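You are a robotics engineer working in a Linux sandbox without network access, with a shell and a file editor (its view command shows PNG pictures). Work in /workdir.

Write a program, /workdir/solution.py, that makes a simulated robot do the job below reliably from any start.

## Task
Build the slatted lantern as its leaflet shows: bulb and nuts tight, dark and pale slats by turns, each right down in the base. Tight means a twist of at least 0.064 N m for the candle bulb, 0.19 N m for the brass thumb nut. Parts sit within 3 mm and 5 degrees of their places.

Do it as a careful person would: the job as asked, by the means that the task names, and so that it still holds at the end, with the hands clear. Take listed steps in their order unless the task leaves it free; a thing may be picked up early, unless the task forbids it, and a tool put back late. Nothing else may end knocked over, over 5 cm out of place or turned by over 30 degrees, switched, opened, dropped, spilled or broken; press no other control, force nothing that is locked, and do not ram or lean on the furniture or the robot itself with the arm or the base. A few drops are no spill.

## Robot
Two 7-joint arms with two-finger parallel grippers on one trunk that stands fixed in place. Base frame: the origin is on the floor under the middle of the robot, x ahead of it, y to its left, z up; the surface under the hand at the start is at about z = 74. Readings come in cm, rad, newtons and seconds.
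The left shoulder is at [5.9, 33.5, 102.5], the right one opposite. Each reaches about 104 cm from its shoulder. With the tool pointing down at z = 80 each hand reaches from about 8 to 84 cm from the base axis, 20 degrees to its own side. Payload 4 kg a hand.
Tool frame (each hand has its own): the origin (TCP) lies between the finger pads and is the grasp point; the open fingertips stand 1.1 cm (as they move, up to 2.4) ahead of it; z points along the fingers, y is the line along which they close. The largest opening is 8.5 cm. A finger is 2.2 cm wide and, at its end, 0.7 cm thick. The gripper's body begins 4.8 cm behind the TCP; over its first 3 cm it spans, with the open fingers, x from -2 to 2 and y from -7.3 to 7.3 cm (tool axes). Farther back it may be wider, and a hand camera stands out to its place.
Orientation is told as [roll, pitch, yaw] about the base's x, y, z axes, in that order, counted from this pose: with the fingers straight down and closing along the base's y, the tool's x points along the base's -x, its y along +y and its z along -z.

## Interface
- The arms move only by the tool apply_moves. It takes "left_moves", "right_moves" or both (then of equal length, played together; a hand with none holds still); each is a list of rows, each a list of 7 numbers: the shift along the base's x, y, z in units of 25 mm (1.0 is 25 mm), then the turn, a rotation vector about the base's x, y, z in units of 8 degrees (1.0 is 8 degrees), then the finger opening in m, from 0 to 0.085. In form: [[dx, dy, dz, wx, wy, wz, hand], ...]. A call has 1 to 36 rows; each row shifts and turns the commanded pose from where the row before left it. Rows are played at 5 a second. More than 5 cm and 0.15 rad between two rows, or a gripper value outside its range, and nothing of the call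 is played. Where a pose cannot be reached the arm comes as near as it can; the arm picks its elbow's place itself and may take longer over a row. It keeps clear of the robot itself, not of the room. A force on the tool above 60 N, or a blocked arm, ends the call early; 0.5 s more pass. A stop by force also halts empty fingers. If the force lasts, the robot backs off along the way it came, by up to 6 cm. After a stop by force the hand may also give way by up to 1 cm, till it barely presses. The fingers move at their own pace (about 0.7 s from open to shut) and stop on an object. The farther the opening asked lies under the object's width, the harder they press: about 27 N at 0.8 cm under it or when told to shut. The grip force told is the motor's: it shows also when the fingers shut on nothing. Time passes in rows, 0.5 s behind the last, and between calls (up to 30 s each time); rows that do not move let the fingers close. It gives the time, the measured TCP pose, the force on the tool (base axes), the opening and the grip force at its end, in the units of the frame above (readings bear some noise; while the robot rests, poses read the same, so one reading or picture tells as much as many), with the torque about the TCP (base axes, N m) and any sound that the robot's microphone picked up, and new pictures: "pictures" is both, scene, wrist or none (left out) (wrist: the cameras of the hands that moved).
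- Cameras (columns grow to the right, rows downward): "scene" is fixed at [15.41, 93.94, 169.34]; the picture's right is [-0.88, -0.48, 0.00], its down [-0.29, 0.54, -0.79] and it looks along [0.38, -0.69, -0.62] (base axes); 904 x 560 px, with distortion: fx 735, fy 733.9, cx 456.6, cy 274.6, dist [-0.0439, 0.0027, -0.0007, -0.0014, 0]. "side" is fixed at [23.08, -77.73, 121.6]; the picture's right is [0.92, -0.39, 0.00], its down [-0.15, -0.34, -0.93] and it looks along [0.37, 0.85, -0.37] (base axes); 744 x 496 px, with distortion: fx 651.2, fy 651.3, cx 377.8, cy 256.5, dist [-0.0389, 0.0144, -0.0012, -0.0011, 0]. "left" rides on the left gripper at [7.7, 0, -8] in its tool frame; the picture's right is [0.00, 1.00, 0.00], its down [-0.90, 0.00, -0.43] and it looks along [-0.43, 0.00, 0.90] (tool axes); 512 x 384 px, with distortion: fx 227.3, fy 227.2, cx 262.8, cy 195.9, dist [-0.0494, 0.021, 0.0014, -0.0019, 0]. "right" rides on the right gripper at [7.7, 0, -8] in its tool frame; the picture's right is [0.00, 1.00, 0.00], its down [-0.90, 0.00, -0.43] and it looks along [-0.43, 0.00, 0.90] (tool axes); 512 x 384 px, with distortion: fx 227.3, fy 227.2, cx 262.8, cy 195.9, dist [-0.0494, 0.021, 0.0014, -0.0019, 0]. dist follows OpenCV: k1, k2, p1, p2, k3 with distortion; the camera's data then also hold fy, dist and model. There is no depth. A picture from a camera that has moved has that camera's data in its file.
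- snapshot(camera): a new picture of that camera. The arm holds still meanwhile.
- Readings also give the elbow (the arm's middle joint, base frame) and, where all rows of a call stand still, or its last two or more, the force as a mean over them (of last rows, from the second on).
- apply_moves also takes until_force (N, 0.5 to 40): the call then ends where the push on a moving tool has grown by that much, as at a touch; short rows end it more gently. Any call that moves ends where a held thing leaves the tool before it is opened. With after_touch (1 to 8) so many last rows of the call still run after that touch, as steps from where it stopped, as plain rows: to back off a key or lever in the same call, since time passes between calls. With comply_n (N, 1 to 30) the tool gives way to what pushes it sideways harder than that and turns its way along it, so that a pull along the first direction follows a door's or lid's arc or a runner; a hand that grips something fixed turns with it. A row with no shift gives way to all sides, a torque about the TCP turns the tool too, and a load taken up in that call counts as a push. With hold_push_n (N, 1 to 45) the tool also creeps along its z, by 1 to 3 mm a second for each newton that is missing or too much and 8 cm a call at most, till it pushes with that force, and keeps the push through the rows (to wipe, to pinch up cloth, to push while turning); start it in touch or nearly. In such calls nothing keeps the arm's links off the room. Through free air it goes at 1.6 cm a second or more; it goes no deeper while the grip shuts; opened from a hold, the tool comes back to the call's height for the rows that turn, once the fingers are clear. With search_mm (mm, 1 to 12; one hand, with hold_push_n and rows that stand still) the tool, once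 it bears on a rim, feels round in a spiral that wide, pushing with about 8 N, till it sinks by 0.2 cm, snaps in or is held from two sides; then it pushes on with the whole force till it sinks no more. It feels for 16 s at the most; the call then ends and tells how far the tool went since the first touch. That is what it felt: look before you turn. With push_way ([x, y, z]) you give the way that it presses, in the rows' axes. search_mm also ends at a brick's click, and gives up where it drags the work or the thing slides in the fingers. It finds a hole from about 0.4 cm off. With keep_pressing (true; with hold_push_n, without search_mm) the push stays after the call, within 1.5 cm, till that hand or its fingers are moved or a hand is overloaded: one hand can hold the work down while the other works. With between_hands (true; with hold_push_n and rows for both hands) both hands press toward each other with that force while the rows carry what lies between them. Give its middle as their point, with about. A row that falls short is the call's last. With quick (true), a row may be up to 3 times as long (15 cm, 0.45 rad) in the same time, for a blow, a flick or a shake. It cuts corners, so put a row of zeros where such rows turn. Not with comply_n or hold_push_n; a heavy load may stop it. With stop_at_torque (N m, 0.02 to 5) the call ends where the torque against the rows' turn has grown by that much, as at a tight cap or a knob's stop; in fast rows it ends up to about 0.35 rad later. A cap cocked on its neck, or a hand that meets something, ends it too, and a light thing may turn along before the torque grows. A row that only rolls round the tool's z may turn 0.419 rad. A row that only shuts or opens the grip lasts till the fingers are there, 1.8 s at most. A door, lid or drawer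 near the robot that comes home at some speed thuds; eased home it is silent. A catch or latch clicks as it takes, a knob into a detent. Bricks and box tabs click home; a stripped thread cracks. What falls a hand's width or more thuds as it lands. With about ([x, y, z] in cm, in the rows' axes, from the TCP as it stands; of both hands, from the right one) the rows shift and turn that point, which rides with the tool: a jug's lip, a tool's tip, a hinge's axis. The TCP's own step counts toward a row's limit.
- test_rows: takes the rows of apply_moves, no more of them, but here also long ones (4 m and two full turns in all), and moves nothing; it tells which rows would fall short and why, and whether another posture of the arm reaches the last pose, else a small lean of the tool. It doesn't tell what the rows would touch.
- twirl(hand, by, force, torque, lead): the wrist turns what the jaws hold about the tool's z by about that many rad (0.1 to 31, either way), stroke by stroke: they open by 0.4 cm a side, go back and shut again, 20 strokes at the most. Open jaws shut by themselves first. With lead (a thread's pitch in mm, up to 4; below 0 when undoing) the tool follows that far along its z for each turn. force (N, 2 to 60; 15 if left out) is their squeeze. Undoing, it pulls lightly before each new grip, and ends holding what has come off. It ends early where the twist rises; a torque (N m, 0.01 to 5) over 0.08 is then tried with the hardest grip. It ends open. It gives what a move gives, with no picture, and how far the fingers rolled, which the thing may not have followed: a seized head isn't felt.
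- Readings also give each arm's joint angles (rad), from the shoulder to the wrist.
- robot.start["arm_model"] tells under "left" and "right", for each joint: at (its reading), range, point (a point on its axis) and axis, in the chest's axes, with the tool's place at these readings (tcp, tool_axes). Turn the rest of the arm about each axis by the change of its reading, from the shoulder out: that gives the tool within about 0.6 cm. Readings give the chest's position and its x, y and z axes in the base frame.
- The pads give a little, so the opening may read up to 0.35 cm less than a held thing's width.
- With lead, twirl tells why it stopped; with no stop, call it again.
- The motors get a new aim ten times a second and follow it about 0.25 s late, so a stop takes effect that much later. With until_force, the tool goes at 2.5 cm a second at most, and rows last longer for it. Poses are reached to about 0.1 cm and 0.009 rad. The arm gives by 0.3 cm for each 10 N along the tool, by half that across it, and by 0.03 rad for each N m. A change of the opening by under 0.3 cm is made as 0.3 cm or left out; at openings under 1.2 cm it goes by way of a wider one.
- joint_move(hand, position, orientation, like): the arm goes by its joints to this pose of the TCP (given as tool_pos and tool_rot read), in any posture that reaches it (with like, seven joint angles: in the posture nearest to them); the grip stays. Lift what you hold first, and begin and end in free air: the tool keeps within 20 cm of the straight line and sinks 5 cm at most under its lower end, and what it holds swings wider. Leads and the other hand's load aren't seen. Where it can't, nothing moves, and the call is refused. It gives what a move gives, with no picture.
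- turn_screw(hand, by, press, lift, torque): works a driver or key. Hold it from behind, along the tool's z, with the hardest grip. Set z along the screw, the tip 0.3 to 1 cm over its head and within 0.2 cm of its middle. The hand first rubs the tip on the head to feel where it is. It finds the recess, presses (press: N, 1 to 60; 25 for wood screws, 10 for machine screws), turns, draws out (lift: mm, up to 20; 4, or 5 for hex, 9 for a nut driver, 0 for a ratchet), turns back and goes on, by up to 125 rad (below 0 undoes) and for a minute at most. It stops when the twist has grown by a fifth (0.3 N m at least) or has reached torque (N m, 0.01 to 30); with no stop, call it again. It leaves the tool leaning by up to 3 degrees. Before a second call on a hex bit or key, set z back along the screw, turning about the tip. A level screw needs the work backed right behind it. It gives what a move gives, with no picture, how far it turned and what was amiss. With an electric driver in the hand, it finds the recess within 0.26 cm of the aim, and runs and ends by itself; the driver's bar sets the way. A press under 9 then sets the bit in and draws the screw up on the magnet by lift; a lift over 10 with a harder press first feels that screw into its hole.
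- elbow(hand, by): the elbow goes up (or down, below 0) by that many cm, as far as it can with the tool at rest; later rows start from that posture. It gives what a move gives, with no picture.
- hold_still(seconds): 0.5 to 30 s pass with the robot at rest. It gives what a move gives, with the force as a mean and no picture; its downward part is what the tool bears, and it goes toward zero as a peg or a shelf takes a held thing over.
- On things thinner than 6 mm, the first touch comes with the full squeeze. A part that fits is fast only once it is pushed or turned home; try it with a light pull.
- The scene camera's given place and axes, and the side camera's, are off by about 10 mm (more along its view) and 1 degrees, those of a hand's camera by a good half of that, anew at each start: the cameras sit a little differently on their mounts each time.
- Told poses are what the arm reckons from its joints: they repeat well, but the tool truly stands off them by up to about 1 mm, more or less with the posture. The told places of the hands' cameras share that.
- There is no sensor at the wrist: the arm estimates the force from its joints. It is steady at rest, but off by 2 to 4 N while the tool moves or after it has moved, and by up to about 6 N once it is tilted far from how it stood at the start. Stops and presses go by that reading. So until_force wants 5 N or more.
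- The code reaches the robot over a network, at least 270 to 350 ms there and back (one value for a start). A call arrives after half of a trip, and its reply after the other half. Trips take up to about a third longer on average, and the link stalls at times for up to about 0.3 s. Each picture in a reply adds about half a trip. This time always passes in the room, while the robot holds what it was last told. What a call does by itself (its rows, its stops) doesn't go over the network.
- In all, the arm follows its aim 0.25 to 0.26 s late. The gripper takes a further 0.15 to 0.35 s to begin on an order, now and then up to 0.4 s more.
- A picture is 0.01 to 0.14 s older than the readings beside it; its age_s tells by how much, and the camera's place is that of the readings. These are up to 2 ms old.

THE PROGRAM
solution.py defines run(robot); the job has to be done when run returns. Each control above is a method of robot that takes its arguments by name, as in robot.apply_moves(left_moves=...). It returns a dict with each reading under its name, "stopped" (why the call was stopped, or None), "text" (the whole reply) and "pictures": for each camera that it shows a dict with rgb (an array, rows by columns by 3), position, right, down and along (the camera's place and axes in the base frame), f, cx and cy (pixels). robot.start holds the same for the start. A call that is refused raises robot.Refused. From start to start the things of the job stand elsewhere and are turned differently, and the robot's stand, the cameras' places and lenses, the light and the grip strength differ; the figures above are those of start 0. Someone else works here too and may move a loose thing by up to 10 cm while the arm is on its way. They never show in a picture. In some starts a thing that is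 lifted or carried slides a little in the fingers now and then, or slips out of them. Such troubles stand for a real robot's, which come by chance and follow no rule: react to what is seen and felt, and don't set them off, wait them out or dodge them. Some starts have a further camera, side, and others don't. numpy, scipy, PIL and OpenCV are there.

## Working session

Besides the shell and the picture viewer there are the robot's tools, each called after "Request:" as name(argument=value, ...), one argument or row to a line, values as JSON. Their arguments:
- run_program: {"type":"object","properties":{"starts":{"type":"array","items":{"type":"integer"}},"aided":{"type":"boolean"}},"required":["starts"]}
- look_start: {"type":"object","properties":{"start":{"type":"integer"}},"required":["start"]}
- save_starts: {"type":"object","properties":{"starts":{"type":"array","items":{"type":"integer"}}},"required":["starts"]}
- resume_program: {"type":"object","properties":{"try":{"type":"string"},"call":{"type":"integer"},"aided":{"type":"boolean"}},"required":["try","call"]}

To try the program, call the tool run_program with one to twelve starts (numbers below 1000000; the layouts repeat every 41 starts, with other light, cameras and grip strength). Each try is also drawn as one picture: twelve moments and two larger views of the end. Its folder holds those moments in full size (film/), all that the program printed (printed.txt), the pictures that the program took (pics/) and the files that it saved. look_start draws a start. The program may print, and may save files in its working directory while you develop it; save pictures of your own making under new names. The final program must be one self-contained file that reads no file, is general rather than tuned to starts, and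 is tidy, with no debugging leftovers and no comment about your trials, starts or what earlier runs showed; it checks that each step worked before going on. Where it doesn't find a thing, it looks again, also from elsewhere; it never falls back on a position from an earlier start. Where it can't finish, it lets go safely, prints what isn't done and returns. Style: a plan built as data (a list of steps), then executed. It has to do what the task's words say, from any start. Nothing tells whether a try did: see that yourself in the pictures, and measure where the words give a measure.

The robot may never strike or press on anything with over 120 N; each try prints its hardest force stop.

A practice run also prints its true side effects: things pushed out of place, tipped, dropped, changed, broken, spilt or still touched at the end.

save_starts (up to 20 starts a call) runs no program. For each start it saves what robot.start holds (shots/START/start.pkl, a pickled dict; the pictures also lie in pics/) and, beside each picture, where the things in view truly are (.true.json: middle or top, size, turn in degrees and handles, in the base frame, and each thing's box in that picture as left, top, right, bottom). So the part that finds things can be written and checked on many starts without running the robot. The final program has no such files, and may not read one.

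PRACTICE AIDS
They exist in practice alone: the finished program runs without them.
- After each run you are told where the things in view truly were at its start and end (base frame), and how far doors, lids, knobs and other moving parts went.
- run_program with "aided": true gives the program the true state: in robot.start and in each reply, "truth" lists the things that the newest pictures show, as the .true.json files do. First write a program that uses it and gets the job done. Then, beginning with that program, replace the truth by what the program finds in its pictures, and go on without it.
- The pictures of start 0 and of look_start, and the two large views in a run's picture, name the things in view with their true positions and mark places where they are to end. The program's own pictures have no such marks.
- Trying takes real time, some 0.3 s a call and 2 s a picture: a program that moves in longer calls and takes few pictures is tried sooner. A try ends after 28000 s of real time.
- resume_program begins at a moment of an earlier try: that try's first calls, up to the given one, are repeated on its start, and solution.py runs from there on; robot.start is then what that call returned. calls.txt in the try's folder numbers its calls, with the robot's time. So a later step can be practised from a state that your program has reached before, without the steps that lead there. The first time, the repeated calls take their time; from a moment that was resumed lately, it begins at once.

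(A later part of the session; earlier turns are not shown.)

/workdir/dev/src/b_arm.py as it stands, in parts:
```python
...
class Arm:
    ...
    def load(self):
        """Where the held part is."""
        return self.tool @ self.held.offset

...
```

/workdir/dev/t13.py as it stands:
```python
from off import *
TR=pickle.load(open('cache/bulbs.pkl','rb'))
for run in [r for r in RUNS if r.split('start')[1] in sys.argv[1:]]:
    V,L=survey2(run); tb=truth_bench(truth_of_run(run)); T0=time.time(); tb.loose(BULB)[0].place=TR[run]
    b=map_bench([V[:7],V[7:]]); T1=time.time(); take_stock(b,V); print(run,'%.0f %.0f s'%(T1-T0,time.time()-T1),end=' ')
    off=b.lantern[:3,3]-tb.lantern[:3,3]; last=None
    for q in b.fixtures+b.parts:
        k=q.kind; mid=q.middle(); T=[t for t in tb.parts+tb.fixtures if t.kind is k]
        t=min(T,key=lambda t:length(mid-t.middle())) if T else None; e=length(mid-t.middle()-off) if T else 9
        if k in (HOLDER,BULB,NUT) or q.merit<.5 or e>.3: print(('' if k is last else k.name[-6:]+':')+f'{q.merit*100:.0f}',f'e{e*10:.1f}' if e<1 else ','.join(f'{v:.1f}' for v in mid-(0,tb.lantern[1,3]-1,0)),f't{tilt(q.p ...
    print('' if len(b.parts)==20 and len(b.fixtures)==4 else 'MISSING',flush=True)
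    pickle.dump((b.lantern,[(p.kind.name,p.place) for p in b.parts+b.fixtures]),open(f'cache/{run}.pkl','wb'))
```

View /workdir/start0/pics/000_scene.png

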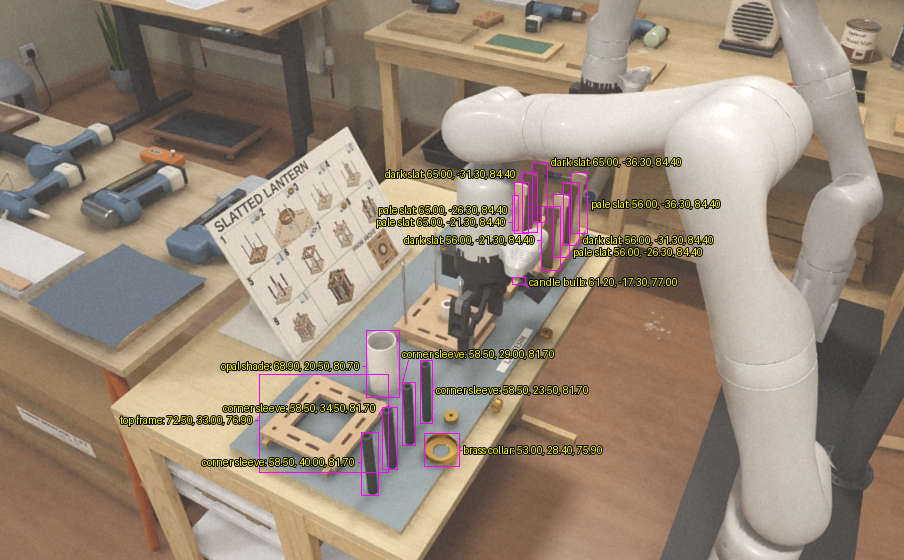

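```bash
cd /workdir/dev; export OMP_NUM_THREADS=1 OPENBLAS_NUM_THREADS=1; (python t13.py 0 6 19 22 42 43 48 51 > o1.txt 2>&1 &) ; (python t13.py 52 54 62 66 74 76 80 81 > o2.txt 2>&1 &); cat e6.py e7.py e8.py; ./lg 009_start4 | head -120
```

```text
def run(robot):
    log()
    L,R=arms=[Arm(robot,'left'),Arm(robot,'right')]
    b=truth_bench(robot.start['truth']); oth={L:R,R:L}
    t0=time.time()
    for a in arms: travel(a,oth[a],b,park_pose(a,b))
    steps=[(SLEEVE,pose((*c,0)),15.4,o) for c,o in zip(CORNERS,[(0,0),(0.3,0),(0,0.3),(0,0)])]+[(FRAME,pose((0,0,13)),2.4,(0,0))]
    last=None
    for k,pl,st,off in steps:
        print('==',k.name,'real',round(time.time()-t0),off)
        tr=best_transfer(arms,b,b.loose(k),[b.lantern@pl],st)
        a=tr.arm
        if last not in (None,a): travel(last,a,b,park_pose(last,b))
        last=a
        pick(tr,oth[a],b); put2(tr,oth[a],b,st,off)
        tr.held.part.place=b.lantern@pl
        truth_of(a,k.name)
    travel(last,oth[last],b,park_pose(last,b))
    save(b,'state.pkl')
def run(robot):
    log()
    L,R=arms=setup4(robot); oth={L:R,R:L}
    b=restore('/workdir/runs/009_start4/state.pkl')
    for n in [(56.4,12.55),(51.7,18.82),(51.2,-9.8),(76.03,-14.97)]: b.parts.append(Part(NUT,pose((*n,75.2))))
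    a=L; place=b.lantern@pose((-5.8,5.8,14.0))
    tr=best_transfer([a],b,b.loose(NUT)[:1],[place],1.5,leans=(0.01,),extra_cost=lambda arm,t,p:0 if p else abs(arm.wrist_joints(t)[1]+0.8))
    pick(tr,R,b)
    col=column(a,tr.put,1.3,4); travel(a,R,b,col[-1]); a.follow([shifted(tr.put,1.3*Z)]); say(a,'hover')
    align(a,b,shifted(place,1.3*Z))
    a.follow(line(a.aim,shifted(a.aim,-1.3*Z),0.2),until_force=5); say(a,'down'); inhand(a,b); still(a,'rest')
    for stroke in range(5):
        for i in range(8):
            left=a.joints[6]
            by=min(1.0,2.95-left)
            if by<0.1: break
            roll(a,-by,0.016*by,stop_at_torque=0.15); say(a,'roll'); 
            if a.reply['stopped']: break
        st=a.reply['stopped']; print(extra(a.reply)); still(a,'rest'); inhand(a,b)
        if a.tool[2,3]>tr.put[2,3]+0.75 and stroke==0:
            a.follow(line(a.aim,shifted(a.aim,-0.5*Z),0.1),until_force=5); say(a,'down')
        a.set_grip(3.2); still(a,'open'); inhand(a,b)
        if st: break
        roll(a,a.joints[6]+2.9,per=0.4); say(a,'back')
        a.set_grip(1.6); say(a,'shut')
def run(robot):
    log()
    L,R=arms=setup4(robot); a=L
    a.grip=3.2
    say(a,'begin')
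    roll(a,3.6,per=0.4); say(a,'back')
    for i in range(6):
        a.read(robot.twirl(hand='left',by=6.3,force=20,torque=0.25,lead=1.0)); a.aim=a.tool.copy(); say(a,'twirl'); print(extra(a.reply))
        robot.snapshot(camera='left')
        if a.reply['stopped'] or 'twist' in a.reply['text']: break
    a.grip=3.2
    if a.joints[6]>1: roll(a,a.joints[6]-0.0,per=0.4)
    still(a,'open')
    a.set_grip(2.3); still(a,'shut')
    for i in range(8):
        roll(a,-0.1); say(a,'step'); print(extra(a.reply))
    still(a,'held'); a.set_grip(3.2); still(a,'open'); robot.snapshot(camera='left')
    a.set_grip(1.5); still(a,'shut hard')
    for i in range(8):
        roll(a,-0.1); say(a,'step'); print(extra(a.reply))
    still(a,'held'); a.set_grip(3.2); still(a,'open'); robot.snapshot(camera='left')
== corner sleeve real 4 (0, 0)
at pick l t=13.9 [58.15 23.4 88.07] yaw 15 lean 20 err 0.08 0.17 f [-0.3 -1.7 0.1] tq [ 0.32 -0.06 0.12] op 3.39 sq 0.1 q [-0.43 1.8 0.64 1.99] 
gripped l t=15.5 [58.12 23.41 88.21] yaw 15 lean 20 err 0.08 0.17 f [-0.2 -1.6 -0.5] tq [ 0.29 -0.15 0.09] op 1.51 sq 20.9 q [-0.43 1.8 0.64 2. ] 
lifted l t=18.4 [ 58.12 23.39 108.22] yaw 15 lean 20 err 0.09 0.13 f [-0.4 -1.3 -2.3] tq [ 0.21 -0.21 0. ] op 1.51 sq 21.6 q [-0.61 1.42 1.17 2.33] 
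hover l t=22.3 [ 72.44 6.9 105.98] yaw -15 lean 20 err 0.06 0.34 f [-0.5 -1.5 -0.5] tq [ 0.3 -0.14 -0.11] op 1.51 sq 21.2 q [-0.67 0.69 1.38 2.8 ] 
aligned l t=23.3 [ 72.45 6.89 105.94] yaw -15 lean 20 err 0.05 0.34 f [-0.4 -1.8 -0.7] tq [ 0.33 -0.15 -0.1 ] op 1.51 sq 22.0 q [-0.67 0.69 1.38 2.8 ] 
 miss [ 0.05 -0.02 0. ]
down l t=30.7 [72.46 6.88 90.61] yaw -15 lean 20 err 0.00 0.00 f [-1.6 -1.2 4.9] tq [ 0.16 -0.11 0.09] op 1.51 sq 20.6 q [-0.61 1.06 0.97 2.65] 
 above 0.07473377753814248
left l t=35.0 [72.41 6.93 97.38] yaw -15 lean 20 err 0.29 0.28 f [-0.3 -1.7 -1.6] tq [ 0.33 -0.28 0.09] op 2.55 sq 0.1 q [-0.64 0.94 1.13 2.71] 
 truth [([58.5, 40.0, 81.7], -90.0, 0), ([58.5, 34.5, 81.7], -90.0, 0), ([58.5, 29.0, 81.7], -90.0, 0), ([72.8, 6.8, 84.1], -121.0, 0)]
== corner sleeve real 45 (0.3, 0)
at pick l t=43.4 [58.26 28.89 88.21] yaw 30 lean 10 err 0.38 0.48 f [-1.2 -0.2 -0.1] tq [-0.08 -0.27 0.12] op 3.44 sq 0.1 q [-0.46 1.62 0.87 2.09] 
gripped l t=45.1 [58.25 28.9 88.22] yaw 30 lean 10 err 0.37 0.48 f [-0.9 -0.5 0.3] tq [-0.04 -0.2 0.14] op 1.51 sq 20.0 q [-0.46 1.62 0.87 2.09] 
lifted l t=47.9 [ 58.31 28.91 107.88] yaw 30 lean 10 err 0.31 0.48 f [-0.7 -0.7 -0.5] tq [ 0.26 -0.13 -0.08] op 1.51 sq 18.9 q [-0.55 1.23 1.4 2.27] 
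hover l t=51.8 [ 60.97 6.79 105.55] yaw 15 lean 10 err 0.00 0.00 f [-0.7 -0.9 0.7] tq [ 0.2 -0.08 -0.01] op 1.51 sq 18.9 q [-0.56 0.9 1.51 2.17] 
aligned l t=52.9 [ 61.28 6.76 106.03] yaw 15 lean 10 err 0.09 0.00 f [-1. -0.8 -1.2] tq [ 0.03 -0.2 -0.1 ] op 1.51 sq 18.8 q [-0.56 0.87 1.53 2.19] 
 miss [-0.02 0.01 0.04]
down l t=54.6 [ 61.29 6.77 105.49] yaw 15 lean 10 err 0.00 0.00 f [-0.1 -1.5 -0.8] tq [ 0.14 -0.21 0.02] op 1.51 sq 19.1 q [-0.56 0.89 1.52 2.18] stopped in row 3: TOUCH; 
 above 14.900229054817657
search l t=61.1 [ 61.33 6.37 104.46] yaw 15 lean 11 err 0.00 0.00 f [-0.1 -0.1 -2.1] tq [ 0.4 -0.22 0.03] op 1.48 sq 18.8 q [-0.55 0.9 1.5 2.16] stopped in row 2: it sank and bears again, or is held from two sides; 
 | the left tool went since the first touch: [0.03, -0.38, -1.03] | stopped in row 2: it sank and bears again, or is held from two sides; 
down l t=63.0 [ 61.32 6.38 104.48] yaw 15 lean 11 err 0.00 0.00 f [-0.5 -0.3 -0.5] tq [ 0.37 -0.28 -0.03] op 1.48 sq 19.0 q [-0.55 0.9 1.5 2.16] stopped in row 3: TOUCH; 
 above 13.890229054817667
search l t=74.2 [61.06 6.67 96.51] yaw 15 lean 11 err 0.00 0.00 f [ 0.8 -1. -0.1] tq [ 0.28 -0.01 0.16] op 1.48 sq 17.7 q [-0.54 1.15 1.25 2.08] 
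 | the left tool went since the first touch: [-0.23, 0.19, -5.51]
down l t=78.5 [61. 6.66 90.54] yaw 15 lean 11 err 0.00 0.00 f [ 0. -1.1 -0.3] tq [0.33 0.06 0.25] op 1.48 sq 18.4 q [-0.52 1.25 1.11 2.02] stopped in row 13: TOUCH; 
 above -0.04977094518233116
left l t=82.3 [61.09 6.62 97.54] yaw 15 lean 11 err 0.11 0.06 f [ 0.6 -0.4 -0.7] tq [ 0.11 -0.08 -0.04] op 2.52 sq 0.1 q [-0.54 1.12 1.28 2.09] 
 truth [([58.5, 40.0, 81.7], -90.0, 0), ([58.5, 34.5, 81.7], -90.0, 0), ([61.2, 6.8, 84.1], -98.0, 0), ([72.9, 6.7, 84.1], -121.0, 0)]
== corner sleeve real 207 (0, 0.3)
at pick l t=90.9 [58.15 34.38 88.14] yaw 15 lean 20 err 0.12 0.28 f [ 0.4 -0.7 -0.9] tq [0.23 0.01 0.04] op 3.39 sq 0.0 q [-0.42 1.86 0.54 2.28] 
gripped l t=92.5 [58.16 34.39 88.18] yaw 15 lean 20 err 0.13 0.28 f [ 0.2 -0.7 -0.8] tq [ 0.23 -0.02 0.05] op 1.51 sq 20.8 q [-0.42 1.86 0.54 2.28] 
lifted l t=95.4 [ 58.16 34.35 108.22] yaw 15 lean 20 err 0.11 0.39 f [ 0.6 -1.6 -1.2] tq [ 0.27 -0.06 0.14] op 1.51 sq 21.0 q [-0.63 1.47 1.1 2.6 ] 
hover l t=100.8 [ 60.86 -4.88 105.94] yaw 0 lean 20 err 0.11 0.18 f [-0.8 -2.4 -1.1] tq [ 0.38 -0.4 0.21] op 1.51 sq 20.8 q [-0.59 0.85 1.41 2.21] 
aligned l t=101.9 [ 60.71 -4.46 106.03] yaw 0 lean 20 err 0.11 0.23 f [-0.9 -2.3 -0.9] tq [ 0.45 -0.3 0.18] op 1.51 sq 20.2 q [-0.59 0.88 1.4 2.2 ] 
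 miss [-0.08 0.04 0.09]
down l t=103.7 [ 60.73 -4.5 105.5 ] yaw 0 lean 20 err 0.00 0.00 f [ 0.1 -1.3 -0.3] tq [ 0.31 -0.17 0.26] op 1.51 sq 21.0 q [-0.59 0.9 1.37 2.19] stopped in row 4: TOUCH; 
 above 14.964733777538143
search l t=113.0 [ 60.91 -4.95 104.46] yaw 0 lean 20 err 0.00 0.00 f [-0.1 -1.5 -1.3] tq [ 0.5 -0.16 -0.05] op 1.48 sq 19.7 q [-0.58 0.9 1.36 2.18] stopped in row 2: it sank and bears again, or is held from two sides; 
 | the left tool went since the first touch: [0.2, -0.45, -1.0] | stopped in row 2: it sank and bears again, or is held from two sides; 
down l t=115.0 [ 60.92 -4.94 104.42] yaw 0 lean 20 err 0.00 0.00 f [-0.9 -2.1 -2.1] tq [ 0.67 -0.39 0.04] op 1.48 sq 19.9 q [-0.58 0.91 1.36 2.18] stopped in row 3: TOUCH; 
 above 13.884733777538145
search l t=128.3 [60.96 -4.92 96.43] yaw 0 lean 20 err 0.00 0.00 f [ 0.2 -0.8 0.5] tq [ 0.29 0.09 -0.03] op 1.48 sq 19.9 q [-0.55 1.1 1.16 2.08] 
 
down l t=132.3 [60.92 -4.9 90.48] yaw 0 lean 20 err 0.35 0.12 f [-1.2 -0.2 4.1] tq [ 0.36 -0.06 0.13] op 1.48 sq 20.4 q [-0.52 1.2 1.02 2. ] 
 above -0.055266222461852976
left l t=136.1 [60.88 -5. 97.72] yaw 0 lean 20 err 0.14 0.11 f [ 0. -0.8 -1.6] tq [ 0.22 -0.13 0.16] op 2.52 sq 0.0 q [-0.55 1.07 1.19 2.1 ] 
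 truth [([58.5, 40.0, 81.7], -90.0, 0), ([61.2, -4.9, 84.1], -112.0, 0), ([61.2, 6.8, 84.1], -98.0, 0), ([72.9, 6.7, 84.1], -121.0, 0)]
== corner sleeve real 377 (0, 0)
at pick l t=147.2 [57.98 39.73 87.99] yaw 30 lean 30 err 0.11 0.18 f [ 0.1 -2. -0.6] tq [ 0.39 -0.1 0.14] op 3.39 sq 0.0 q [-0.11 2. 0.37 1.66] 
gripped l t=148.8 [58.03 39.74 88.04] yaw 30 lean 30 err 0.11 0.18 f [ 0.7 -1.1 -0.7] tq [ 0.32 -0.1 0.13] op 1.51 sq 20.6 q [-0.11 2. 0.37 1.66] 
lifted l t=152.4 [ 57.85 39.71 108.03] yaw 30 lean 30 err 0.13 0.18 f [ 0.4 -2.1 -1. ] tq [ 0.48 -0.06 0.16] op 1.51 sq 20.8 q [-0.44 1.65 0.9 2.3 ] 
hover l t=159.4 [ 72.15 -4.55 105.9 ] yaw -15 lean 30 err 0.13 0.24 f [ 0. -2. 0.7] tq [ 0.43 -0.06 0.39] op 1.51 sq 21.1 q [-0.6 0.76 1.18 2.58] 
aligned l t=160.4 [ 72.25 -4.76 105.8 ] yaw -15 lean 30 err 0.09 0.24 f [-1.1 -2.8 -0.7] tq [ 0.55 -0.19 0.36] op 1.51 sq 20.7 q [-0.59 0.74 1.18 2.58] 
 miss [ 0.03 -0.12 -0.05]
down l t=162.2 [ 72.27 -4.74 105.31] yaw -15 lean 30 err 0.00 0.00 f [ 0.6 -1.1 -0.7] tq [ 0.29 -0.1 0.22] op 1.51 sq 20.8 q [-0.59 0.76 1.16 2.57] stopped in row 4: TOUCH; 
 above 14.863732989955707
search l t=177.4 [72.33 -4.51 97.28] yaw -15 lean 30 err 0.00 0.00 f [-0.3 -2.7 -0.1] tq [ 0.43 -0.14 0.27] op 1.48 sq 20.2 q [-0.56 0.97 0.95 2.47] 
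 | the left tool went since the first touch: [0.05, 0.25, -7.14]
down l t=181.8 [72.4 -4.5 90.34] yaw -15 lean 30 err 0.30 0.16 f [-1. -2.7 3.8] tq [ 0.43 -0.03 0.25] op 1.48 sq 20.0 q [-0.51 1.08 0.79 2.38] 
 above -0.10626701004429151
left l t=185.6 [72.36 -4.49 97.75] yaw -15 lean 30 err 0.06 0.00 f [ 0.7 -2. -1.4] tq [0.39 0.06 0.16] op 2.52 sq 0.1 q [-0.56 0.96 0.96 2.48] 
 truth [([72.9, -4.8, 84.1], -127.0, 0), ([61.2, -4.8, 84.1], -111.0, 0), ([61.2, 6.8, 84.1], -98.0, 0), ([72.8, 6.8, 84.1], -121.0, 0)]
== top frame real 516 (0, 0)
at pick l t=195.0 [72.27 38.67 78.17] yaw -0 lean 10 err 0.14 0.35 f [-0.2 -0.4 -0.2] tq [ 0.17 -0.18 0.12] op 5.32 sq 0.1 q [-0.56 1.17 0.89 2.87] 
gripped l t=196.6 [72.27 38.67 78.18] yaw -0 lean 10 err 0.15 0.36 f [-0.6 -0.6 -0.2] tq [ 0.29 -0.15 0.1 ] op 3.47 sq 21.2 q [-0.56 1.17 0.89 2.87] 
lifted l t=199.5 [72.3 38.64 97.61] yaw -0 lean 10 err 0.13 0.35 f [ 0.2 -1.1 -1.4] tq [ 0.26 -0.09 0.06] op 3.47 sq 21.6 q [-0.64 0.89 1.33 2.99] 
hover l t=204.0 [66.86 6.68 94.82] yaw -0 lean 10 err 0.12 0.30 f [-1.1 -1.5 -1.1] tq [ 0.5 -0.15 0.13] op 3.47 sq 21.2 q [-0.57 0.94 1.28 2.44] 
aligned l t=205.0 [66.77 6.82 94.72] yaw -0 lean 10 err 0.11 0.30 f [ 0. -0.8 -1.2] tq [ 0.38 -0.01 0.08] op 3.47 sq 21.3 q [-0.57 0.95 1.28 2.44] 
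 miss [-0.01 0.07 -0.05]
down l t=207.7 [66.83 6.78 92.37] yaw -0 lean 10 err 0.00 0.00 f [-0.3 -0.6 0.5] tq [ 0.28 -0.19 0.02] op 3.47 sq 21.4 q [-0.56 1. 1.22 2.42] stopped in row 6: TOUCH; 
 above 0.004358450352981436
left l t=211.3 [66.65 6.75 97.55] yaw -0 lean 10 err 0.18 0.11 f [-0.1 -0.2 -1.1] tq [ 0.03 -0.19 -0.11] op 4.45 sq 0.0 q [-0.58 0.9 1.35 2.46] 
 truth [([67.0, 1.0, 91.1], -90.0, 0)]
```

```bash
cd /workdir/dev; ./lg 010_start4 | head -70; ./lg 011_start4 | head -60; ./lg 012_start4 | head -60
```

```text
at pick l t=225.4 [56.43 12.58 77.89] yaw 0 lean 0 err 0.17 0.34 f [ 0.2 -0.1 1.4] tq [ 0.05 -0.16 0.14] op 4.12 sq 0.1 q [-0.55 1.46 0.92 2.34] 
gripped l t=227.1 [56.43 12.58 77.88] yaw 0 lean 0 err 0.16 0.34 f [0.2 0.1 1.3] tq [ 0.04 -0.17 0.13] op 2.52 sq 23.6 q [-0.55 1.46 0.92 2.34] 
lifted l t=230.1 [56.41 12.53 98.06] yaw 0 lean 0 err 0.14 0.34 f [-1. 0.2 -1. ] tq [-0.03 -0.28 0.08] op 2.52 sq 22.7 q [-0.67 1.2 1.38 2.46] 
hover l t=237.1 [61.14 6.79 95.81] yaw -180 lean 0 err 0.20 0.18 f [-0.8 -0.4 0.6] tq [ 0.15 -0.2 0.16] op 2.52 sq 23.1 q [ 0.05 0.95 1.4 -0.42] 
 anchor [ 0.01 -0.05 -0.07] [ 0.02 0.06 -0.1 ] 0.66 0.74
 inhand [-0.09 -0.01 0.02] [-0.03 0.62 0. ] 0.69 1.00 foot [61.12 6.76 93.01] tilt [-0.74 0.01]
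 miss [-0.08 -0.04 0.11] [0. 0. 0.]
 anchor [ 0.02 -0.06 -0.07] [-0.06 0.08 -0.13] 0.63 0.75
 inhand [-0.07 -0.03 -0.02] [-0. 0.15 0. ] 0.70 1.00 foot [61.21 6.72 92.86] tilt [-0.81 0.07]
 miss [ 0.01 -0.08 -0.04] [0. 0. 0.]
 anchor [ 0.02 -0.06 -0.08] [-0.01 0.06 -0.13] 0.65 0.75
 inhand [-0.06 -0.05 -0.07] [0.01 0.07 0.01] 0.70 1.00 foot [61.25 6.81 92.88] tilt [-0.81 0.08]
 miss [ 0.05 0.01 -0.02] [0. 0. 0.]
down l t=243.2 [61.27 6.87 94.86] yaw -180 lean 0 err 0.00 0.00 f [-1.1 -0.4 1.1] tq [ 0.09 -0.3 0.22] op 2.52 sq 22.4 q [ 0.05 0.96 1.38 -0.42] stopped in row 7: TOUCH; 
 anchor [ 0.01 -0.06 -0.05] [0.13 0.13 0.08] 0.65 0.66
 inhand [-0.02 -0.06 -0.08] [ 0.05 -0.02 0.01] 0.71 1.00 foot [61.19 6.8 92.06] tilt [-0.66 0.02]
rest l t=245.2 [61.27 6.87 94.86] yaw -180 lean 0 err 0.00 0.00 f [-1. -0.3 0.8] tq [ 0.1 -0.3 0.21] op 2.52 sq 23.2 q [ 0.05 0.96 1.38 -0.42] 
roll l t=246.9 [61.28 6.9 94.85] yaw 123 lean 0 err 0.00 0.00 f [-2.3 -0.3 0.9] tq [ 0.14 -0.25 0.04] op 2.52 sq 23.3 q [-0.73 0.95 1.45 0.26] 
roll l t=249.1 [61.28 6.89 94.83] yaw 66 lean 0 err 0.00 0.00 f [ 0.6 -0.5 0.6] tq [ 0.01 -0.09 -0.03] op 2.52 sq 22.7 q [-1.13 0.93 1.59 1.11] 
roll l t=250.9 [61.28 6.89 94.82] yaw 8 lean 0 err 0.00 0.00 f [-1.1 1. 0.3] tq [-0.03 -0.35 -0.12] op 2.49 sq 22.2 q [-1.3 0.93 1.66 2.06] 
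roll l t=253.2 [61.28 6.89 94.81] yaw -36 lean 0 err 0.00 0.00 f [-0.3 -1.2 -0.2] tq [ 0.14 -0.06 -0.06] op 2.49 sq 21.7 q [-1.41 0.93 1.71 2.81] stopped in row 3: the torque grew by the amount asked; 
| stopped in row 3: the torque grew by the amount asked; 
rest l t=254.6 [61.28 6.89 94.81] yaw -36 lean 0 err 0.00 0.11 f [ 0. -1.3 0.2] tq [ 0.15 -0.06 -0.06] op 2.49 sq 22.1 q [-1.41 0.93 1.71 2.81] 
 anchor [-0.06 -0.14 -0.03] [-0.05 0.05 0.05] 0.64 0.34
 inhand [ 0.02 -0.01 0.03] [0.01 0.25 0. ] 0.72 1.00 foot [61.29 6.75 91.95] tilt [ 0.71 -0.29]
open l t=258.4 [61.28 6.9 94.83] yaw -36 lean 0 err 0.02 0.16 f [-0.3 -1.3 0.2] tq [ 0.16 -0.08 -0.05] op 3.19 sq 0.1 q [-1.41 0.93 1.71 2.81] 
 anchor [-0.06 -0.14 -0.02] [-0.03 0.09 0.06] 0.65 0.35
 inhand [ 0.04 0.14 -0.03] [-0.1 0.2 -0.02] 0.68 1.00 foot [61.26 6.77 91.99] tilt [ 1. -0.53]
begin l t=258.7 [61.28 6.9 94.81] yaw -36 lean 0 err 0.00 0.00 f [-0.1 -1.2 0.2] tq [ 0.15 -0.06 -0.06] op 3.19 sq 0.0 q [-1.41 0.93 1.71 2.81] 
back l t=262.9 [61.35 6.88 94.71] yaw 170 lean 0 err 0.00 0.00 f [-0.4 0.4 -0.2] tq [-0.12 -0.21 -0.12] op 3.19 sq 0.2 q [1.17 0.99 1.6 0.19] 
twirl l t=295.4 [61.26 6.9 94.62] yaw 169 lean 0 err 0.00 0.00 f [ 0.2 -0.1 0.1] tq [ 0.07 -0.18 -0.12] op 3.84 sq 0.0 q [ 0.6 0.98 1.43 -0. ] 
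fingers rolled: 6.301 | strokes: 4
twirl l t=319.1 [61.3 6.87 94.55] yaw -11 lean 0 err 0.00 0.00 f [-0.2 0.8 0. ] tq [-0.14 0. 0.02] op 3.84 sq 0.0 q [-0.45 0.95 1.4 2.7 ] 
fingers rolled: 6.283 | strokes: 3
twirl l t=352.5 [61.27 6.85 94.49] yaw -12 lean 0 err 0.00 0.00 f [-0.7 -0.6 0.7] tq [ 0.21 -0.07 0.12] op 3.84 sq 0.1 q [-0.59 0.95 1.42 2.65] 
fingers rolled: 6.301 | strokes: 3
twirl l t=385.6 [61.17 6.91 94.38] yaw -13 lean 0 err 0.00 0.00 f [-1.1 -0.4 0.8] tq [ 0.08 -0.11 -0.01] op 3.81 sq 0.1 q [-0.63 0.97 1.42 2.66] 
fingers rolled: 6.301 | strokes: 3
twirl l t=419.0 [61.25 6.89 94.3 ] yaw -14 lean 1 err 0.00 0.00 f [-1.5 -0.4 1. ] tq [ 0.17 -0.4 -0.01] op 3.61 sq 0.0 q [-0.66 0.97 1.42 2.68] 
fingers rolled: 6.301 | strokes: 3
twirl l t=446.3 [61.19 6.89 94.26] yaw 45 lean 1 err 0.00 0.00 f [ 0.1 0.6 -1.4] tq [-0.09 -0.05 -0.02] op 3.61 sq 0.0 q [-0.45 0.97 1.38 1.73] the twist at the wrist rose to the torque asked for
fingers rolled: 2.88 | strokes: 3 | stopped: the twist at the wrist rose to the torque asked for
open l t=450.3 [61.16 6.83 94.24] yaw 145 lean 1 err 0.06 0.26 f [-0.8 0.5 -0.7] tq [ 0.04 -0.14 0.02] op 3.19 sq 0.1 q [0.84 1.01 1.45 0.52] 
shut l t=453.4 [61.18 6.86 94.25] yaw 144 lean 1 err 0.10 0.36 f [-0.5 0.2 -0.4] tq [-0.01 -0.08 0.02] op 2.49 sq 17.7 q [0.84 1.01 1.45 0.52] 
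step l t=454.4 [61.19 6.86 94.24] yaw 138 lean 1 err 0.00 0.00 f [-0.3 0. 1. ] tq [-0.07 -0.04 0.12] op 2.41 sq 15.9 q [0.81 1.02 1.45 0.62] 

step l t=455.5 [61.18 6.87 94.25] yaw 133 lean 1 err 0.00 0.00 f [-1.4 -0.9 1.1] tq [ 0.15 -0.09 0.33] op 2.35 sq 24.6 q [0.79 1.02 1.44 0.7 ] 

step l t=456.4 [61.15 6.81 94.23] yaw 127 lean 1 err 0.00 0.00 f [-1.1 0.5 -0.8] tq [-0.12 -0.08 -0.01] op 2.88 sq 1.7 q [0.76 1.02 1.43 0.79] stopped in row 1: the held thing left the tool; 
| stopped in row 1: the held thing left the tool; 
step l t=457.4 [61.19 6.85 94.23] yaw 122 lean 1 err 0.00 0.00 f [1.6 1.6 0.5] tq [ 0.06 -0.04 0.28] op 2.52 sq 18.2 q [0.74 1.02 1.42 0.87] 

step l t=458.4 [61.2 6.82 94.22] yaw 116 lean 1 err 0.00 0.00 f [-0.3 0.6 -0.3] tq [ 0.09 -0.15 0.15] op 2.55 sq 20.0 q [0.71 1.02 1.42 0.97] 

step l t=459.5 [61.2 6.82 94.22] yaw 111 lean 1 err 0.00 0.00 f [-1.7 2.1 0.3] tq [-0.16 -0.44 0.14] op 2.55 sq 19.5 q [0.68 1.02 1.41 1.06] 

step l t=460.5 [61.19 6.86 94.21] yaw 105 lean 1 err 0.00 0.00 f [-0.7 0.4 0.6] tq [ 0.1 -0.08 0.04] op 2.52 sq 19.3 q [0.66 1.02 1.41 1.15] 

step l t=461.6 [61.18 6.79 94.21] yaw 99 lean 1 err 0.00 0.00 f [ 0.9 0.4 -0.5] tq [-0.05 -0.25 -0.04] op 2.49 sq 17.7 q [0.63 1.02 1.4 1.25] 

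held l t=463.0 [61.16 6.8 94.21] yaw 99 lean 1 err 0.02 0.11 f [ 0.8 -0.1 -0.3] tq [-0.09 -0.25 -0.07] op 2.49 sq 17.8 q [0.63 1.02 1.4 1.25] 
open l t=465.9 [61.16 6.8 94.22] yaw 99 lean 1 err 0.02 0.11 f [-0.8 0.1 -0.2] tq [ 0.02 -0.14 -0.05] op 3.19 sq 0.1 q [0.63 1.02 1.4 1.25] 
shut hard l t=469.3 [61.16 6.8 94.22] yaw 98 lean 1 err 0.02 0.17 f [-1. 0.1 0.4] tq [ 0.07 -0.16 -0.1 ] op 2.49 sq 22.9 q [0.63 1.02 1.4 1.25] 
step l t=470.4 [61.15 6.8 94.21] yaw 93 lean 1 err 0.00 0.00 f [ 0.3 0.3 -0.5] tq [-0.14 -0.03 -0.06] op 2.41 sq 21.1 q [0.6 1.01 1.4 1.33] 

step l t=471.4 [61.15 6.83 94.22] yaw 88 lean 1 err 0.00 0.00 f [-0.6 0.4 0.9] tq [ 0.03 -0.1 0.22] op 2.35 sq 20.7 q [0.61 1.01 1.4 1.43] 

step l t=472.4 [61.15 6.84 94.22] yaw 82 lean 1 err 0.00 0.00 f [ 0. -0.8 -0.5] tq [ 0.12 -0.11 0.48] op 2.41 sq 25.9 q [0.58 1.01 1.4 1.51] 

step l t=473.5 [61.16 6.86 94.21] yaw 77 lean 1 err 0.00 0.00 f [0.3 0.2 0.4] tq [0.09 0.11 0.38] op 2.44 sq 25.9 q [0.56 1. 1.4 1.6 ] 

step l t=474.5 [61.13 6.8 94.21] yaw 70 lean 1 err 0.00 0.00 f [-0.1 -0.2 1. ] tq [-0.05 0.01 0.2 ] op 2.52 sq 26.0 q [0.53 1.01 1.39 1.7 ] 

step l t=475.6 [61.14 6.84 94.2 ] yaw 65 lean 1 err 0.00 0.00 f [0.4 0.5 0.1] tq [-0.15 -0.06 0.03] op 2.52 sq 26.1 q [0.5 1. 1.39 1.79] 

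step l t=476.6 [61.13 6.81 94.19] yaw 59 lean 1 err 0.00 0.00 f [-0.7 -0.1 0.6] tq [ 0.28 -0.04 0.03] op 2.55 sq 26.0 q [0.48 1. 1.39 1.88] 

step l t=477.7 [61.12 6.82 94.19] yaw 53 lean 1 err 0.00 0.00 f [-0.5 -0.2 -0.2] tq [ 0.16 -0.09 -0.01] op 2.55 sq 26.2 q [0.48 1. 1.39 1.98] 

held l t=479.1 [61.12 6.82 94.19] yaw 53 lean 0 err 0.00 0.13 f [-0.3 -0.1 -0.2] tq [ 0.12 -0.23 -0.08] op 2.52 sq 25.9 q [0.48 1. 1.39 1.98] 
open l t=482.3 [61.12 6.82 94.19] yaw 53 lean 0 err 0.00 0.13 f [-0.6 0.2 -0.1] tq [ 0.18 -0.14 -0.06] op 3.25 sq 0.1 q [0.48 1. 1.39 1.98] 
0.0 (0.8545108588418823, -2.1160997727025572)
watch l t=226.0 [ 56.25 21.83 104.49] yaw -62 lean 35 err 0.32 0.62 f [ 0.1 -1.5 -1.1] tq [ 0.33 -0.19 0.13] op 4.45 sq 0.1 q [-0.13 1.65 1. -1.68] 
 anchor [-0.05 0. 0.02] [ 0.03 -0.02 -0.04] 0.84 0.99
== dark slat [72.8 -0.9 76.1] real 8
at pick r t=239.2 [ 63.84 -31.27 93.22] yaw 0 lean 62 err 0.16 0.29 f [-0.3 -1.2 1. ] tq [ 0.07 0.05 -0.03] op 2.32 sq 0.0 q [ 0.56 2.33 -0.84 2.72] 
gripped r t=240.7 [ 63.83 -31.29 93.2 ] yaw 0 lean 62 err 0.19 0.21 f [-0.3 -1.4 0.7] tq [ 0.03 0.02 -0.05] op 0.53 sq 23.1 q [ 0.56 2.33 -0.84 2.72] 
lifted r t=244.5 [ 63.86 -31.41 112.83] yaw 0 lean 62 err 0.14 0.23 f [-0.8 -1.1 0.8] tq [-0.11 -0.05 -0.13] op 0.53 sq 23.3 q [ 0.57 2.06 -0.08 2.72] 
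hover r t=257.3 [ 72.39 -2.1 109.91] yaw 90 lean 62 err 0.20 0.12 f [ 0. -2.6 0.9] tq [ 0.01 -0.05 -0.3 ] op 0.53 sq 23.5 q [-0.15 0.63 1.46 -1.57] 
 anchor [-0.11 -0.01 0.01] [ 0.06 -0.08 -0.17] 0.83 0.99
 inhand other [ 0.07 0.01 -0.1 ] [-0. 0.69 -0.38] 0.81 0.94 foot [72.61 -1.18 92.17] tilt [-0.76 0.4 ]
 inhand own [0.12 0.04 0.11] [0.58 1. 0.31] 0.78 0.81 foot [72.49 -1.12 92.02] tilt [-0.42 0.71]
 inhand both [0.17 0.05 0.02] [0.57 0.33 0.27] 0.78 1.75 foot [72.49 -1.02 92.03] tilt [-0.45 0.05]
 miss [-0.2 -0.06 -0.17] [-0.29 -0.04 -0.52]
 anchor [-0.11 -0.01 0.01] [ 0.06 -0.08 -0.17] 0.83 0.99
 inhand other [-0.03 -0.03 -0.06] [-0.01 0.45 -0.68] 0.77 0.95 foot [72.85 -1.2 92.14] tilt [-0.96 0.65]
 inhand own [ 0.08 -0.01 0. ] [0.29 0.65 0.09] 0.80 0.79 foot [72.67 -1.26 92.01] tilt [-0.42 0.87]
 inhand both [ 0.06 -0.01 0.01] [ 0.16 -0.21 -0.03] 0.79 1.74 foot [72.68 -0.97 92.04] tilt [-0.44 0.01]
 miss [-0.01 -0.01 -0.16] [-0.25 -0.03 -0.04]
down r t=267.3 [72.68 -1.97 98.57] yaw 91 lean 62 err 0.00 0.00 f [ 1.3 -1.7 -0.1] tq [ 0.15 -0.26 -0.17] op 0.53 sq 23.5 q [-0.17 0.8 1.33 -1.34] stopped in row 26: TOUCH; 
 foot above [ 0.03 -0.03 4.53]
 anchor [-0.08 -0.04 0.01] [ 0.06 -0.09 -0.17] 0.81 0.99
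 inhand other [-0.15 -0.01 -0.23] [ 0.04 -0.15 -0.66] 0.70 0.63 foot [73.03 -1.01 80.87] tilt [-1.23 -0.04]
 inhand own [0.06 0.02 0. ] [ 0.15 0.25 -0.18] 0.63 0.44 foot [72.89 -1.03 80.58] tilt [-0.86 0.36]
 inhand both [ 0.07 0.03 -0.03] [ 0.15 -0.45 -0.29] 0.64 1.06 foot [72.92 -0.84 80.59] tilt [-0.96 -0.34]
search r t=289.1 [73. -1.88 93.69] yaw 91 lean 62 err 0.00 0.00 f [-1.8 -4.7 8.9] tq [ 0.23 0.18 -0.03] op 0.53 sq 23.7 q [-0.19 0.82 1.28 -1.28] 
 | the right tool went since the first touch: [0.33, 0.1, -0.1]
down r t=290.1 [72.74 -1.99 93.7 ] yaw 90 lean 63 err 0.18 0.84 f [ 0.8 -0.2 7. ] tq [ 0.44 -0.19 -0.17] op 0.53 sq 23.5 q [-0.2 0.86 1.26 -1.25] 
 foot above [ 0.15 0.28 -0.36]
 anchor [-0.09 0.01 -0.01] [ 0.05 -0.08 -0.15] 0.80 0.94
 inhand other [-0.03 -0.02 -0. ] [-0.06 0.87 0.14] 0.69 0.45 foot [72.93 -0.88 75.74] tilt [-0.71 -0.25]
 inhand own [-0.1 0.07 -0.09] [-0.04 0.09 -0.03] 0.32 0.07 foot [72.9 -0.68 75.86] tilt [-0.87 -1.03]
 inhand both [-0.16 0.06 -0.02] [-0.09 0.69 0.02] 0.58 0.52 foot [72.88 -0.78 75.87] tilt [-0.8 -0.43]
left r t=295.0 [72.78 -2.22 98.79] yaw 90 lean 62 err 0.00 0.00 f [ 0.6 -2.2 0. ] tq [ 0.18 -0.11 -0.17] op 1.4 sq 0.0 q [-0.19 0.82 1.31 -1.35] 
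 anchor [-0.1 0.01 -0.01] [ 0.05 -0.08 -0.16] 0.83 0.95
 rests [ 0.06 0.04 -0.05] 0.73 0.61
== dark slat [68.9 6.8 76.1] real 228
at pick r t=311.9 [ 63.8 -36.24 93.39] yaw -0 lean 62 err 0.31 0.29 f [ 0.8 -0.4 0.4] tq [ 0.01 0.17 -0.14] op 2.27 sq 0.1 q [ 0.38 2.33 -0.86 2.83] 
gripped r t=313.3 [ 63.79 -36.23 93.39] yaw -0 lean 62 err 0.32 0.32 f [-0.2 -0.6 0. ] tq [ 0.02 -0.03 -0.11] op 0.53 sq 23.2 q [ 0.38 2.32 -0.85 2.83] 
lifted r t=317.3 [ 63.62 -36.27 112.7 ] yaw -0 lean 62 err 0.31 0.20 f [ 0.8 -1.4 0.4] tq [ 0.07 0.08 -0.02] op 0.53 sq 23.4 q [ 0.09 2.05 -0.14 2.29] 
hover r t=322.7 [ 67.5 6.81 109.76] yaw -0 lean 62 err 0.26 0.16 f [-0.3 -1. 1. ] tq [ 0. 0.24 -0.24] op 0.53 sq 23.2 q [1.15 1.42 0.39 2.34] 
 anchor [-0.09 0. -0.01] [ 0.06 -0.06 -0.15] 0.76 0.95
 inhand other [ 0.1 -0.08 0.03] [ 0.17 -0.76 -0.68] 0.77 0.91 foot [68.91 6.57 91.96] tilt [-0.87 0.55]
 inhand own [0.12 0.06 0.15] [ 0.53 -0.06 0.14] 0.78 0.81 foot [68.78 6.85 91.87] tilt [-0.16 -0.01]
 inhand both [ 0.17 0.07 -0.03] [ 0.66 -0.33 0.19] 0.77 1.72 foot [68.69 6.86 91.92] tilt [-0.44 0.02]
 miss [-0.19 0.08 -0.28] [-0.09 -0.36 -0.82]
 anchor [-0.1 0. -0.01] [ 0.05 -0.05 -0.15] 0.77 0.95
 inhand other [-0.14 -0.05 -0.03] [ 0.13 -0.63 -0.63] 0.72 0.91 foot [69.22 6.44 92.29] tilt [-0.96 0.75]
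 inhand own [ 0.09 0.02 -0.01] [0.06 0.34 0.09] 0.80 0.77 foot [68.83 6.7 92.06] tilt [0.01 0.1 ]
 inhand both [0.05 0.02 0.03] [-0.01 -0.12 0.02] 0.76 1.68 foot [69.03 6.69 92.09] tilt [-0.45 0.12]
 miss [ 0.15 -0.09 -0.11] [-0.2 -0.37 0.01]
 anchor [-0.1 0. -0.01] [ 0.05 -0.05 -0.15] 0.77 0.95
 inhand other [-0.16 -0.05 -0.02] [ 0.13 -0.56 -0.85] 0.74 0.91 foot [69.06 6.58 92.32] tilt [-0.56 0.71]
 inhand own [ 0. 0.02 -0.05] [0.14 0.54 0.15] 0.83 0.75 foot [68.61 6.9 92.18] tilt [ 0.55 -0.15]
 inhand both [-0.04 0.01 -0.01] [0.09 0.04 0.09] 0.78 1.66 foot [68.83 6.89 92.21] tilt [ 0.06 -0.13]
 miss [-0.05 0.11 0.01] [ 0.04 0.14 -0.11]
down r t=336.4 [67.86 6.74 95.12] yaw 1 lean 61 err 0.00 0.00 f [-2. 0.2 1.3] tq [0.24 0.13 0.09] op 0.53 sq 23.9 q [1.07 1.58 0.11 2.19] stopped in row 32: TOUCH; 
 foot above [-0.01 0.03 1.16]
 anchor [-0.18 0.04 -0.08] [ 0.06 0.02 -0.15] 0.73 0.60
 inhand other [-0.04 -0.01 -0.04] [ 0.02 1.28 -0.19] 0.68 0.70 foot [68.47 6.76 77.29] tilt [1.39 0.2 ]
 inhand own [ 0.04 -0.02 -0.09] [-0.08 0.91 0.13] 0.34 0.16 foot [68.5 6.85 77.26] tilt [ 1.03 -0.13]
```

```bash
cd /workdir/dev; sleep 200; cat o1.txt o2.txt; cat ../runs/012_start4/calls.txt | head -20; cat ../runs/011_start4/printed.txt | head; python - <<'E'
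import pickle
s=pickle.load(open('/workdir/shots/0/start.pkl','rb')); print({k:type(v).__name__ for k,v in s.items()}); print(s['pictures']['left'].keys())
E
```

```text
006_start0 17 6 s holder:77 e0.6 ;e slat:49 e1.9 ;e bulb:68 e0.4 t98;mb nut:83 79.3,-20.1,75.9 ;79 54.7,22.1,75.9 ;74 49.3,-6.1,74.9 ;56 49.5,15.2,75.3 t91;
006_start6 20 7 s holder:47 e1.2 ;e slat:46 e2.4 ;44 e1.2 ;e bulb:73 e1.2 ;mb nut:78 57.3,13.8,75.9 ;73 55.2,-5.7,75.9 ;73 71.6,-21.9,75.9 ;55 49.5,17.2,75.2 t92;
006_start19 20 6 s holder:70 e0.8 ;e slat:43 e1.8 ;e bulb:71 e0.9 t46;mb nut:77 56.8,18.5,76.0 ;74 54.0,12.0,76.0 ;71 82.9,-20.4,76.0 ;68 51.4,-14.1,76.0 ;
006_start22 19 7 s holder:88 e0.7 ;e bulb:62 e0.6 t84;mb nut:81 53.4,-7.6,76.0 ;80 81.6,-21.1,76.0 ;80 54.0,11.9,76.0 ;79 54.0,17.9,76.0 ;
013_start42 20 5 s holder:81 e0.7 ;e slat:49 e1.9 ;40 e2.5 ;e bulb:66 e0.4 t98;mb nut:78 54.1,11.8,76.0 ;74 49.6,-8.6,75.0 ;74 52.4,18.2,76.0 ;74 78.9,-23.2,76.0 ;
013_start43 20 5 s holder:76 e0.8 ;k slat:48 e1.1 ;e slat:49 e1.1 ;47 e1.8 ;e bulb:71 e0.9 t99;mb nut:83 82.9,-18.3,76.0 ;80 53.7,23.0,76.0 ;72 57.5,-11.7,76.0 ;70 47.7,12.2,74.5 t4;
013_start48 18 5 s holder:68 e1.4 ;k slat:41 e2.3 ;e slat:47 e2.2 ;42 e2.6 ;41 e0.6 ;e bulb:68 e1.1 t98;mb nut:76 52.4,19.4,75.9 ;75 54.0,11.9,75.9 ;73 52.0,-6.2,75.9 ;67 73.9,-16.0,75.9 ;
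013_start51 21 5 s holder:53 e1.4 ;e bulb:74 e1.2 ;mb nut:77 54.1,11.9,75.9 ;77 82.7,-16.4,75.9 ;75 51.3,-10.2,75.9 ;73 52.0,21.7,75.9 ;
013_start52 20 5 s holder:79 e0.8 ;k slat:45 e0.9 ;e slat:50 e1.7 ;43 e1.4 ;e bulb:81 e0.3 ;mb nut:81 53.9,26.3,75.9 ;76 54.1,12.0,75.9 ;75 54.9,-8.9,75.9 ;72 81.8,-20.4,75.9 ;
013_start54 21 5 s holder:48 e0.9 ;e slat:43 e1.0 t3;38 e1.5 ;e bulb:70 e1.1 ;mb nut:77 51.8,12.4,75.9 ;74 51.3,20.7,75.9 ;68 52.5,-14.2,75.9 ;67 81.4,-20.7,75.9 ;
013_start62 20 6 s holder:50 e0.6 ;e slat:47 e1.1 ;47 e2.0 ;41 e1.3 ;41 e2.0 ;e bulb:84 e0.8 ;mb nut:82 70.8,-17.7,76.0 ;80 56.8,15.1,76.0 ;76 56.0,-11.7,76.0 ;67 49.6,22.4,75.2 t91;
013_start66 20 5 s holder:78 e0.4 ;e slat:44 e2.5 ;e bulb:81 e0.4 ;mb nut:79 77.2,-20.7,75.9 ;74 55.0,13.5,75.9 ;74 54.1,-9.9,75.9 ;74 54.1,18.1,75.9 ;
013_start74 19 7 s holder:83 e0.6 ;e bulb:70 e0.6 t98;mb nut:81 57.9,12.3,75.9 ;80 74.9,-21.7,75.9 ;79 54.4,25.5,75.9 ;78 55.3,-7.7,75.9 ;
013_start76 18 7 s holder:80 e0.4 ;e slat:50 e1.6 ;e bulb:67 e0.3 t98;mb nut:82 59.5,16.6,76.0 ;82 52.1,-7.8,76.0 ;80 75.2,-22.9,76.0 ;80 54.0,12.0,76.0 ;
013_start80 19 5 s holder:81 e0.7 ;e bulb:71 e0.9 t98;mb nut:83 53.9,12.1,76.0 ;81 51.9,26.9,76.0 ;79 49.2,-6.9,75.0 ;76 69.7,-21.3,76.0 ;
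013_start81 23 8 s holder:70 e1.0 ;k slat:37 e2.0 ;e slat:41 e1.8 ;41 e1.9 ;e bulb:64 e0.4 t99;mb nut:74 54.0,11.9,76.2 ;73 78.7,-21.3,76.2 ;72 54.6,23.9,76.2 ;69 49.4,-7.8,75.2 ;
1 2.9 s apply_moves
2 6.3 s apply_moves
3 9.3 s apply_moves
4 11.7 s apply_moves
5 12.1 s snapshot
6 13.9 s apply_moves
7 15.5 s apply_moves
8 18.4 s apply_moves
9 20.8 s apply_moves
10 22.3 s apply_moves
11 23.3 s apply_moves
12 30.7 s apply_moves
13 32.6 s apply_moves
14 32.9 s snapshot
15 35.0 s apply_moves
16 35.3 s snapshot
17 38.8 s apply_moves
18 41.2 s apply_moves
19 41.6 s snapshot
20 43.4 s apply_moves
{'stopped': 'NoneType', 'text': 'str', 'time': 'float', 'left_tool_pos': 'list', 'left_tool_rot': 'list', 'left_contact_force': 'list', 'left_torque': 'list', 'left_opening': 'float', 'left_finger_force': 'float', 'left_joint angles': 'list', 'left_elbow': 'list', 'right_tool_pos': 'list', 'right_tool_rot': 'list', 'right_contact_force': 'list', 'right_torque': 'list', 'right_opening': 'float', 'right_finger_force': 'float', 'right_joint angles': 'list', 'right_elbow': 'list', 'chest position': 'list', 'chest axes': 'list', 'pictures': 'dict', 'arm_model': 'dict'}
dict_keys(['position', 'right', 'down', 'along', 'f', 'cx', 'cy', 'fy', 'dist', 'model', 'age_s', 'rgb'])
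```

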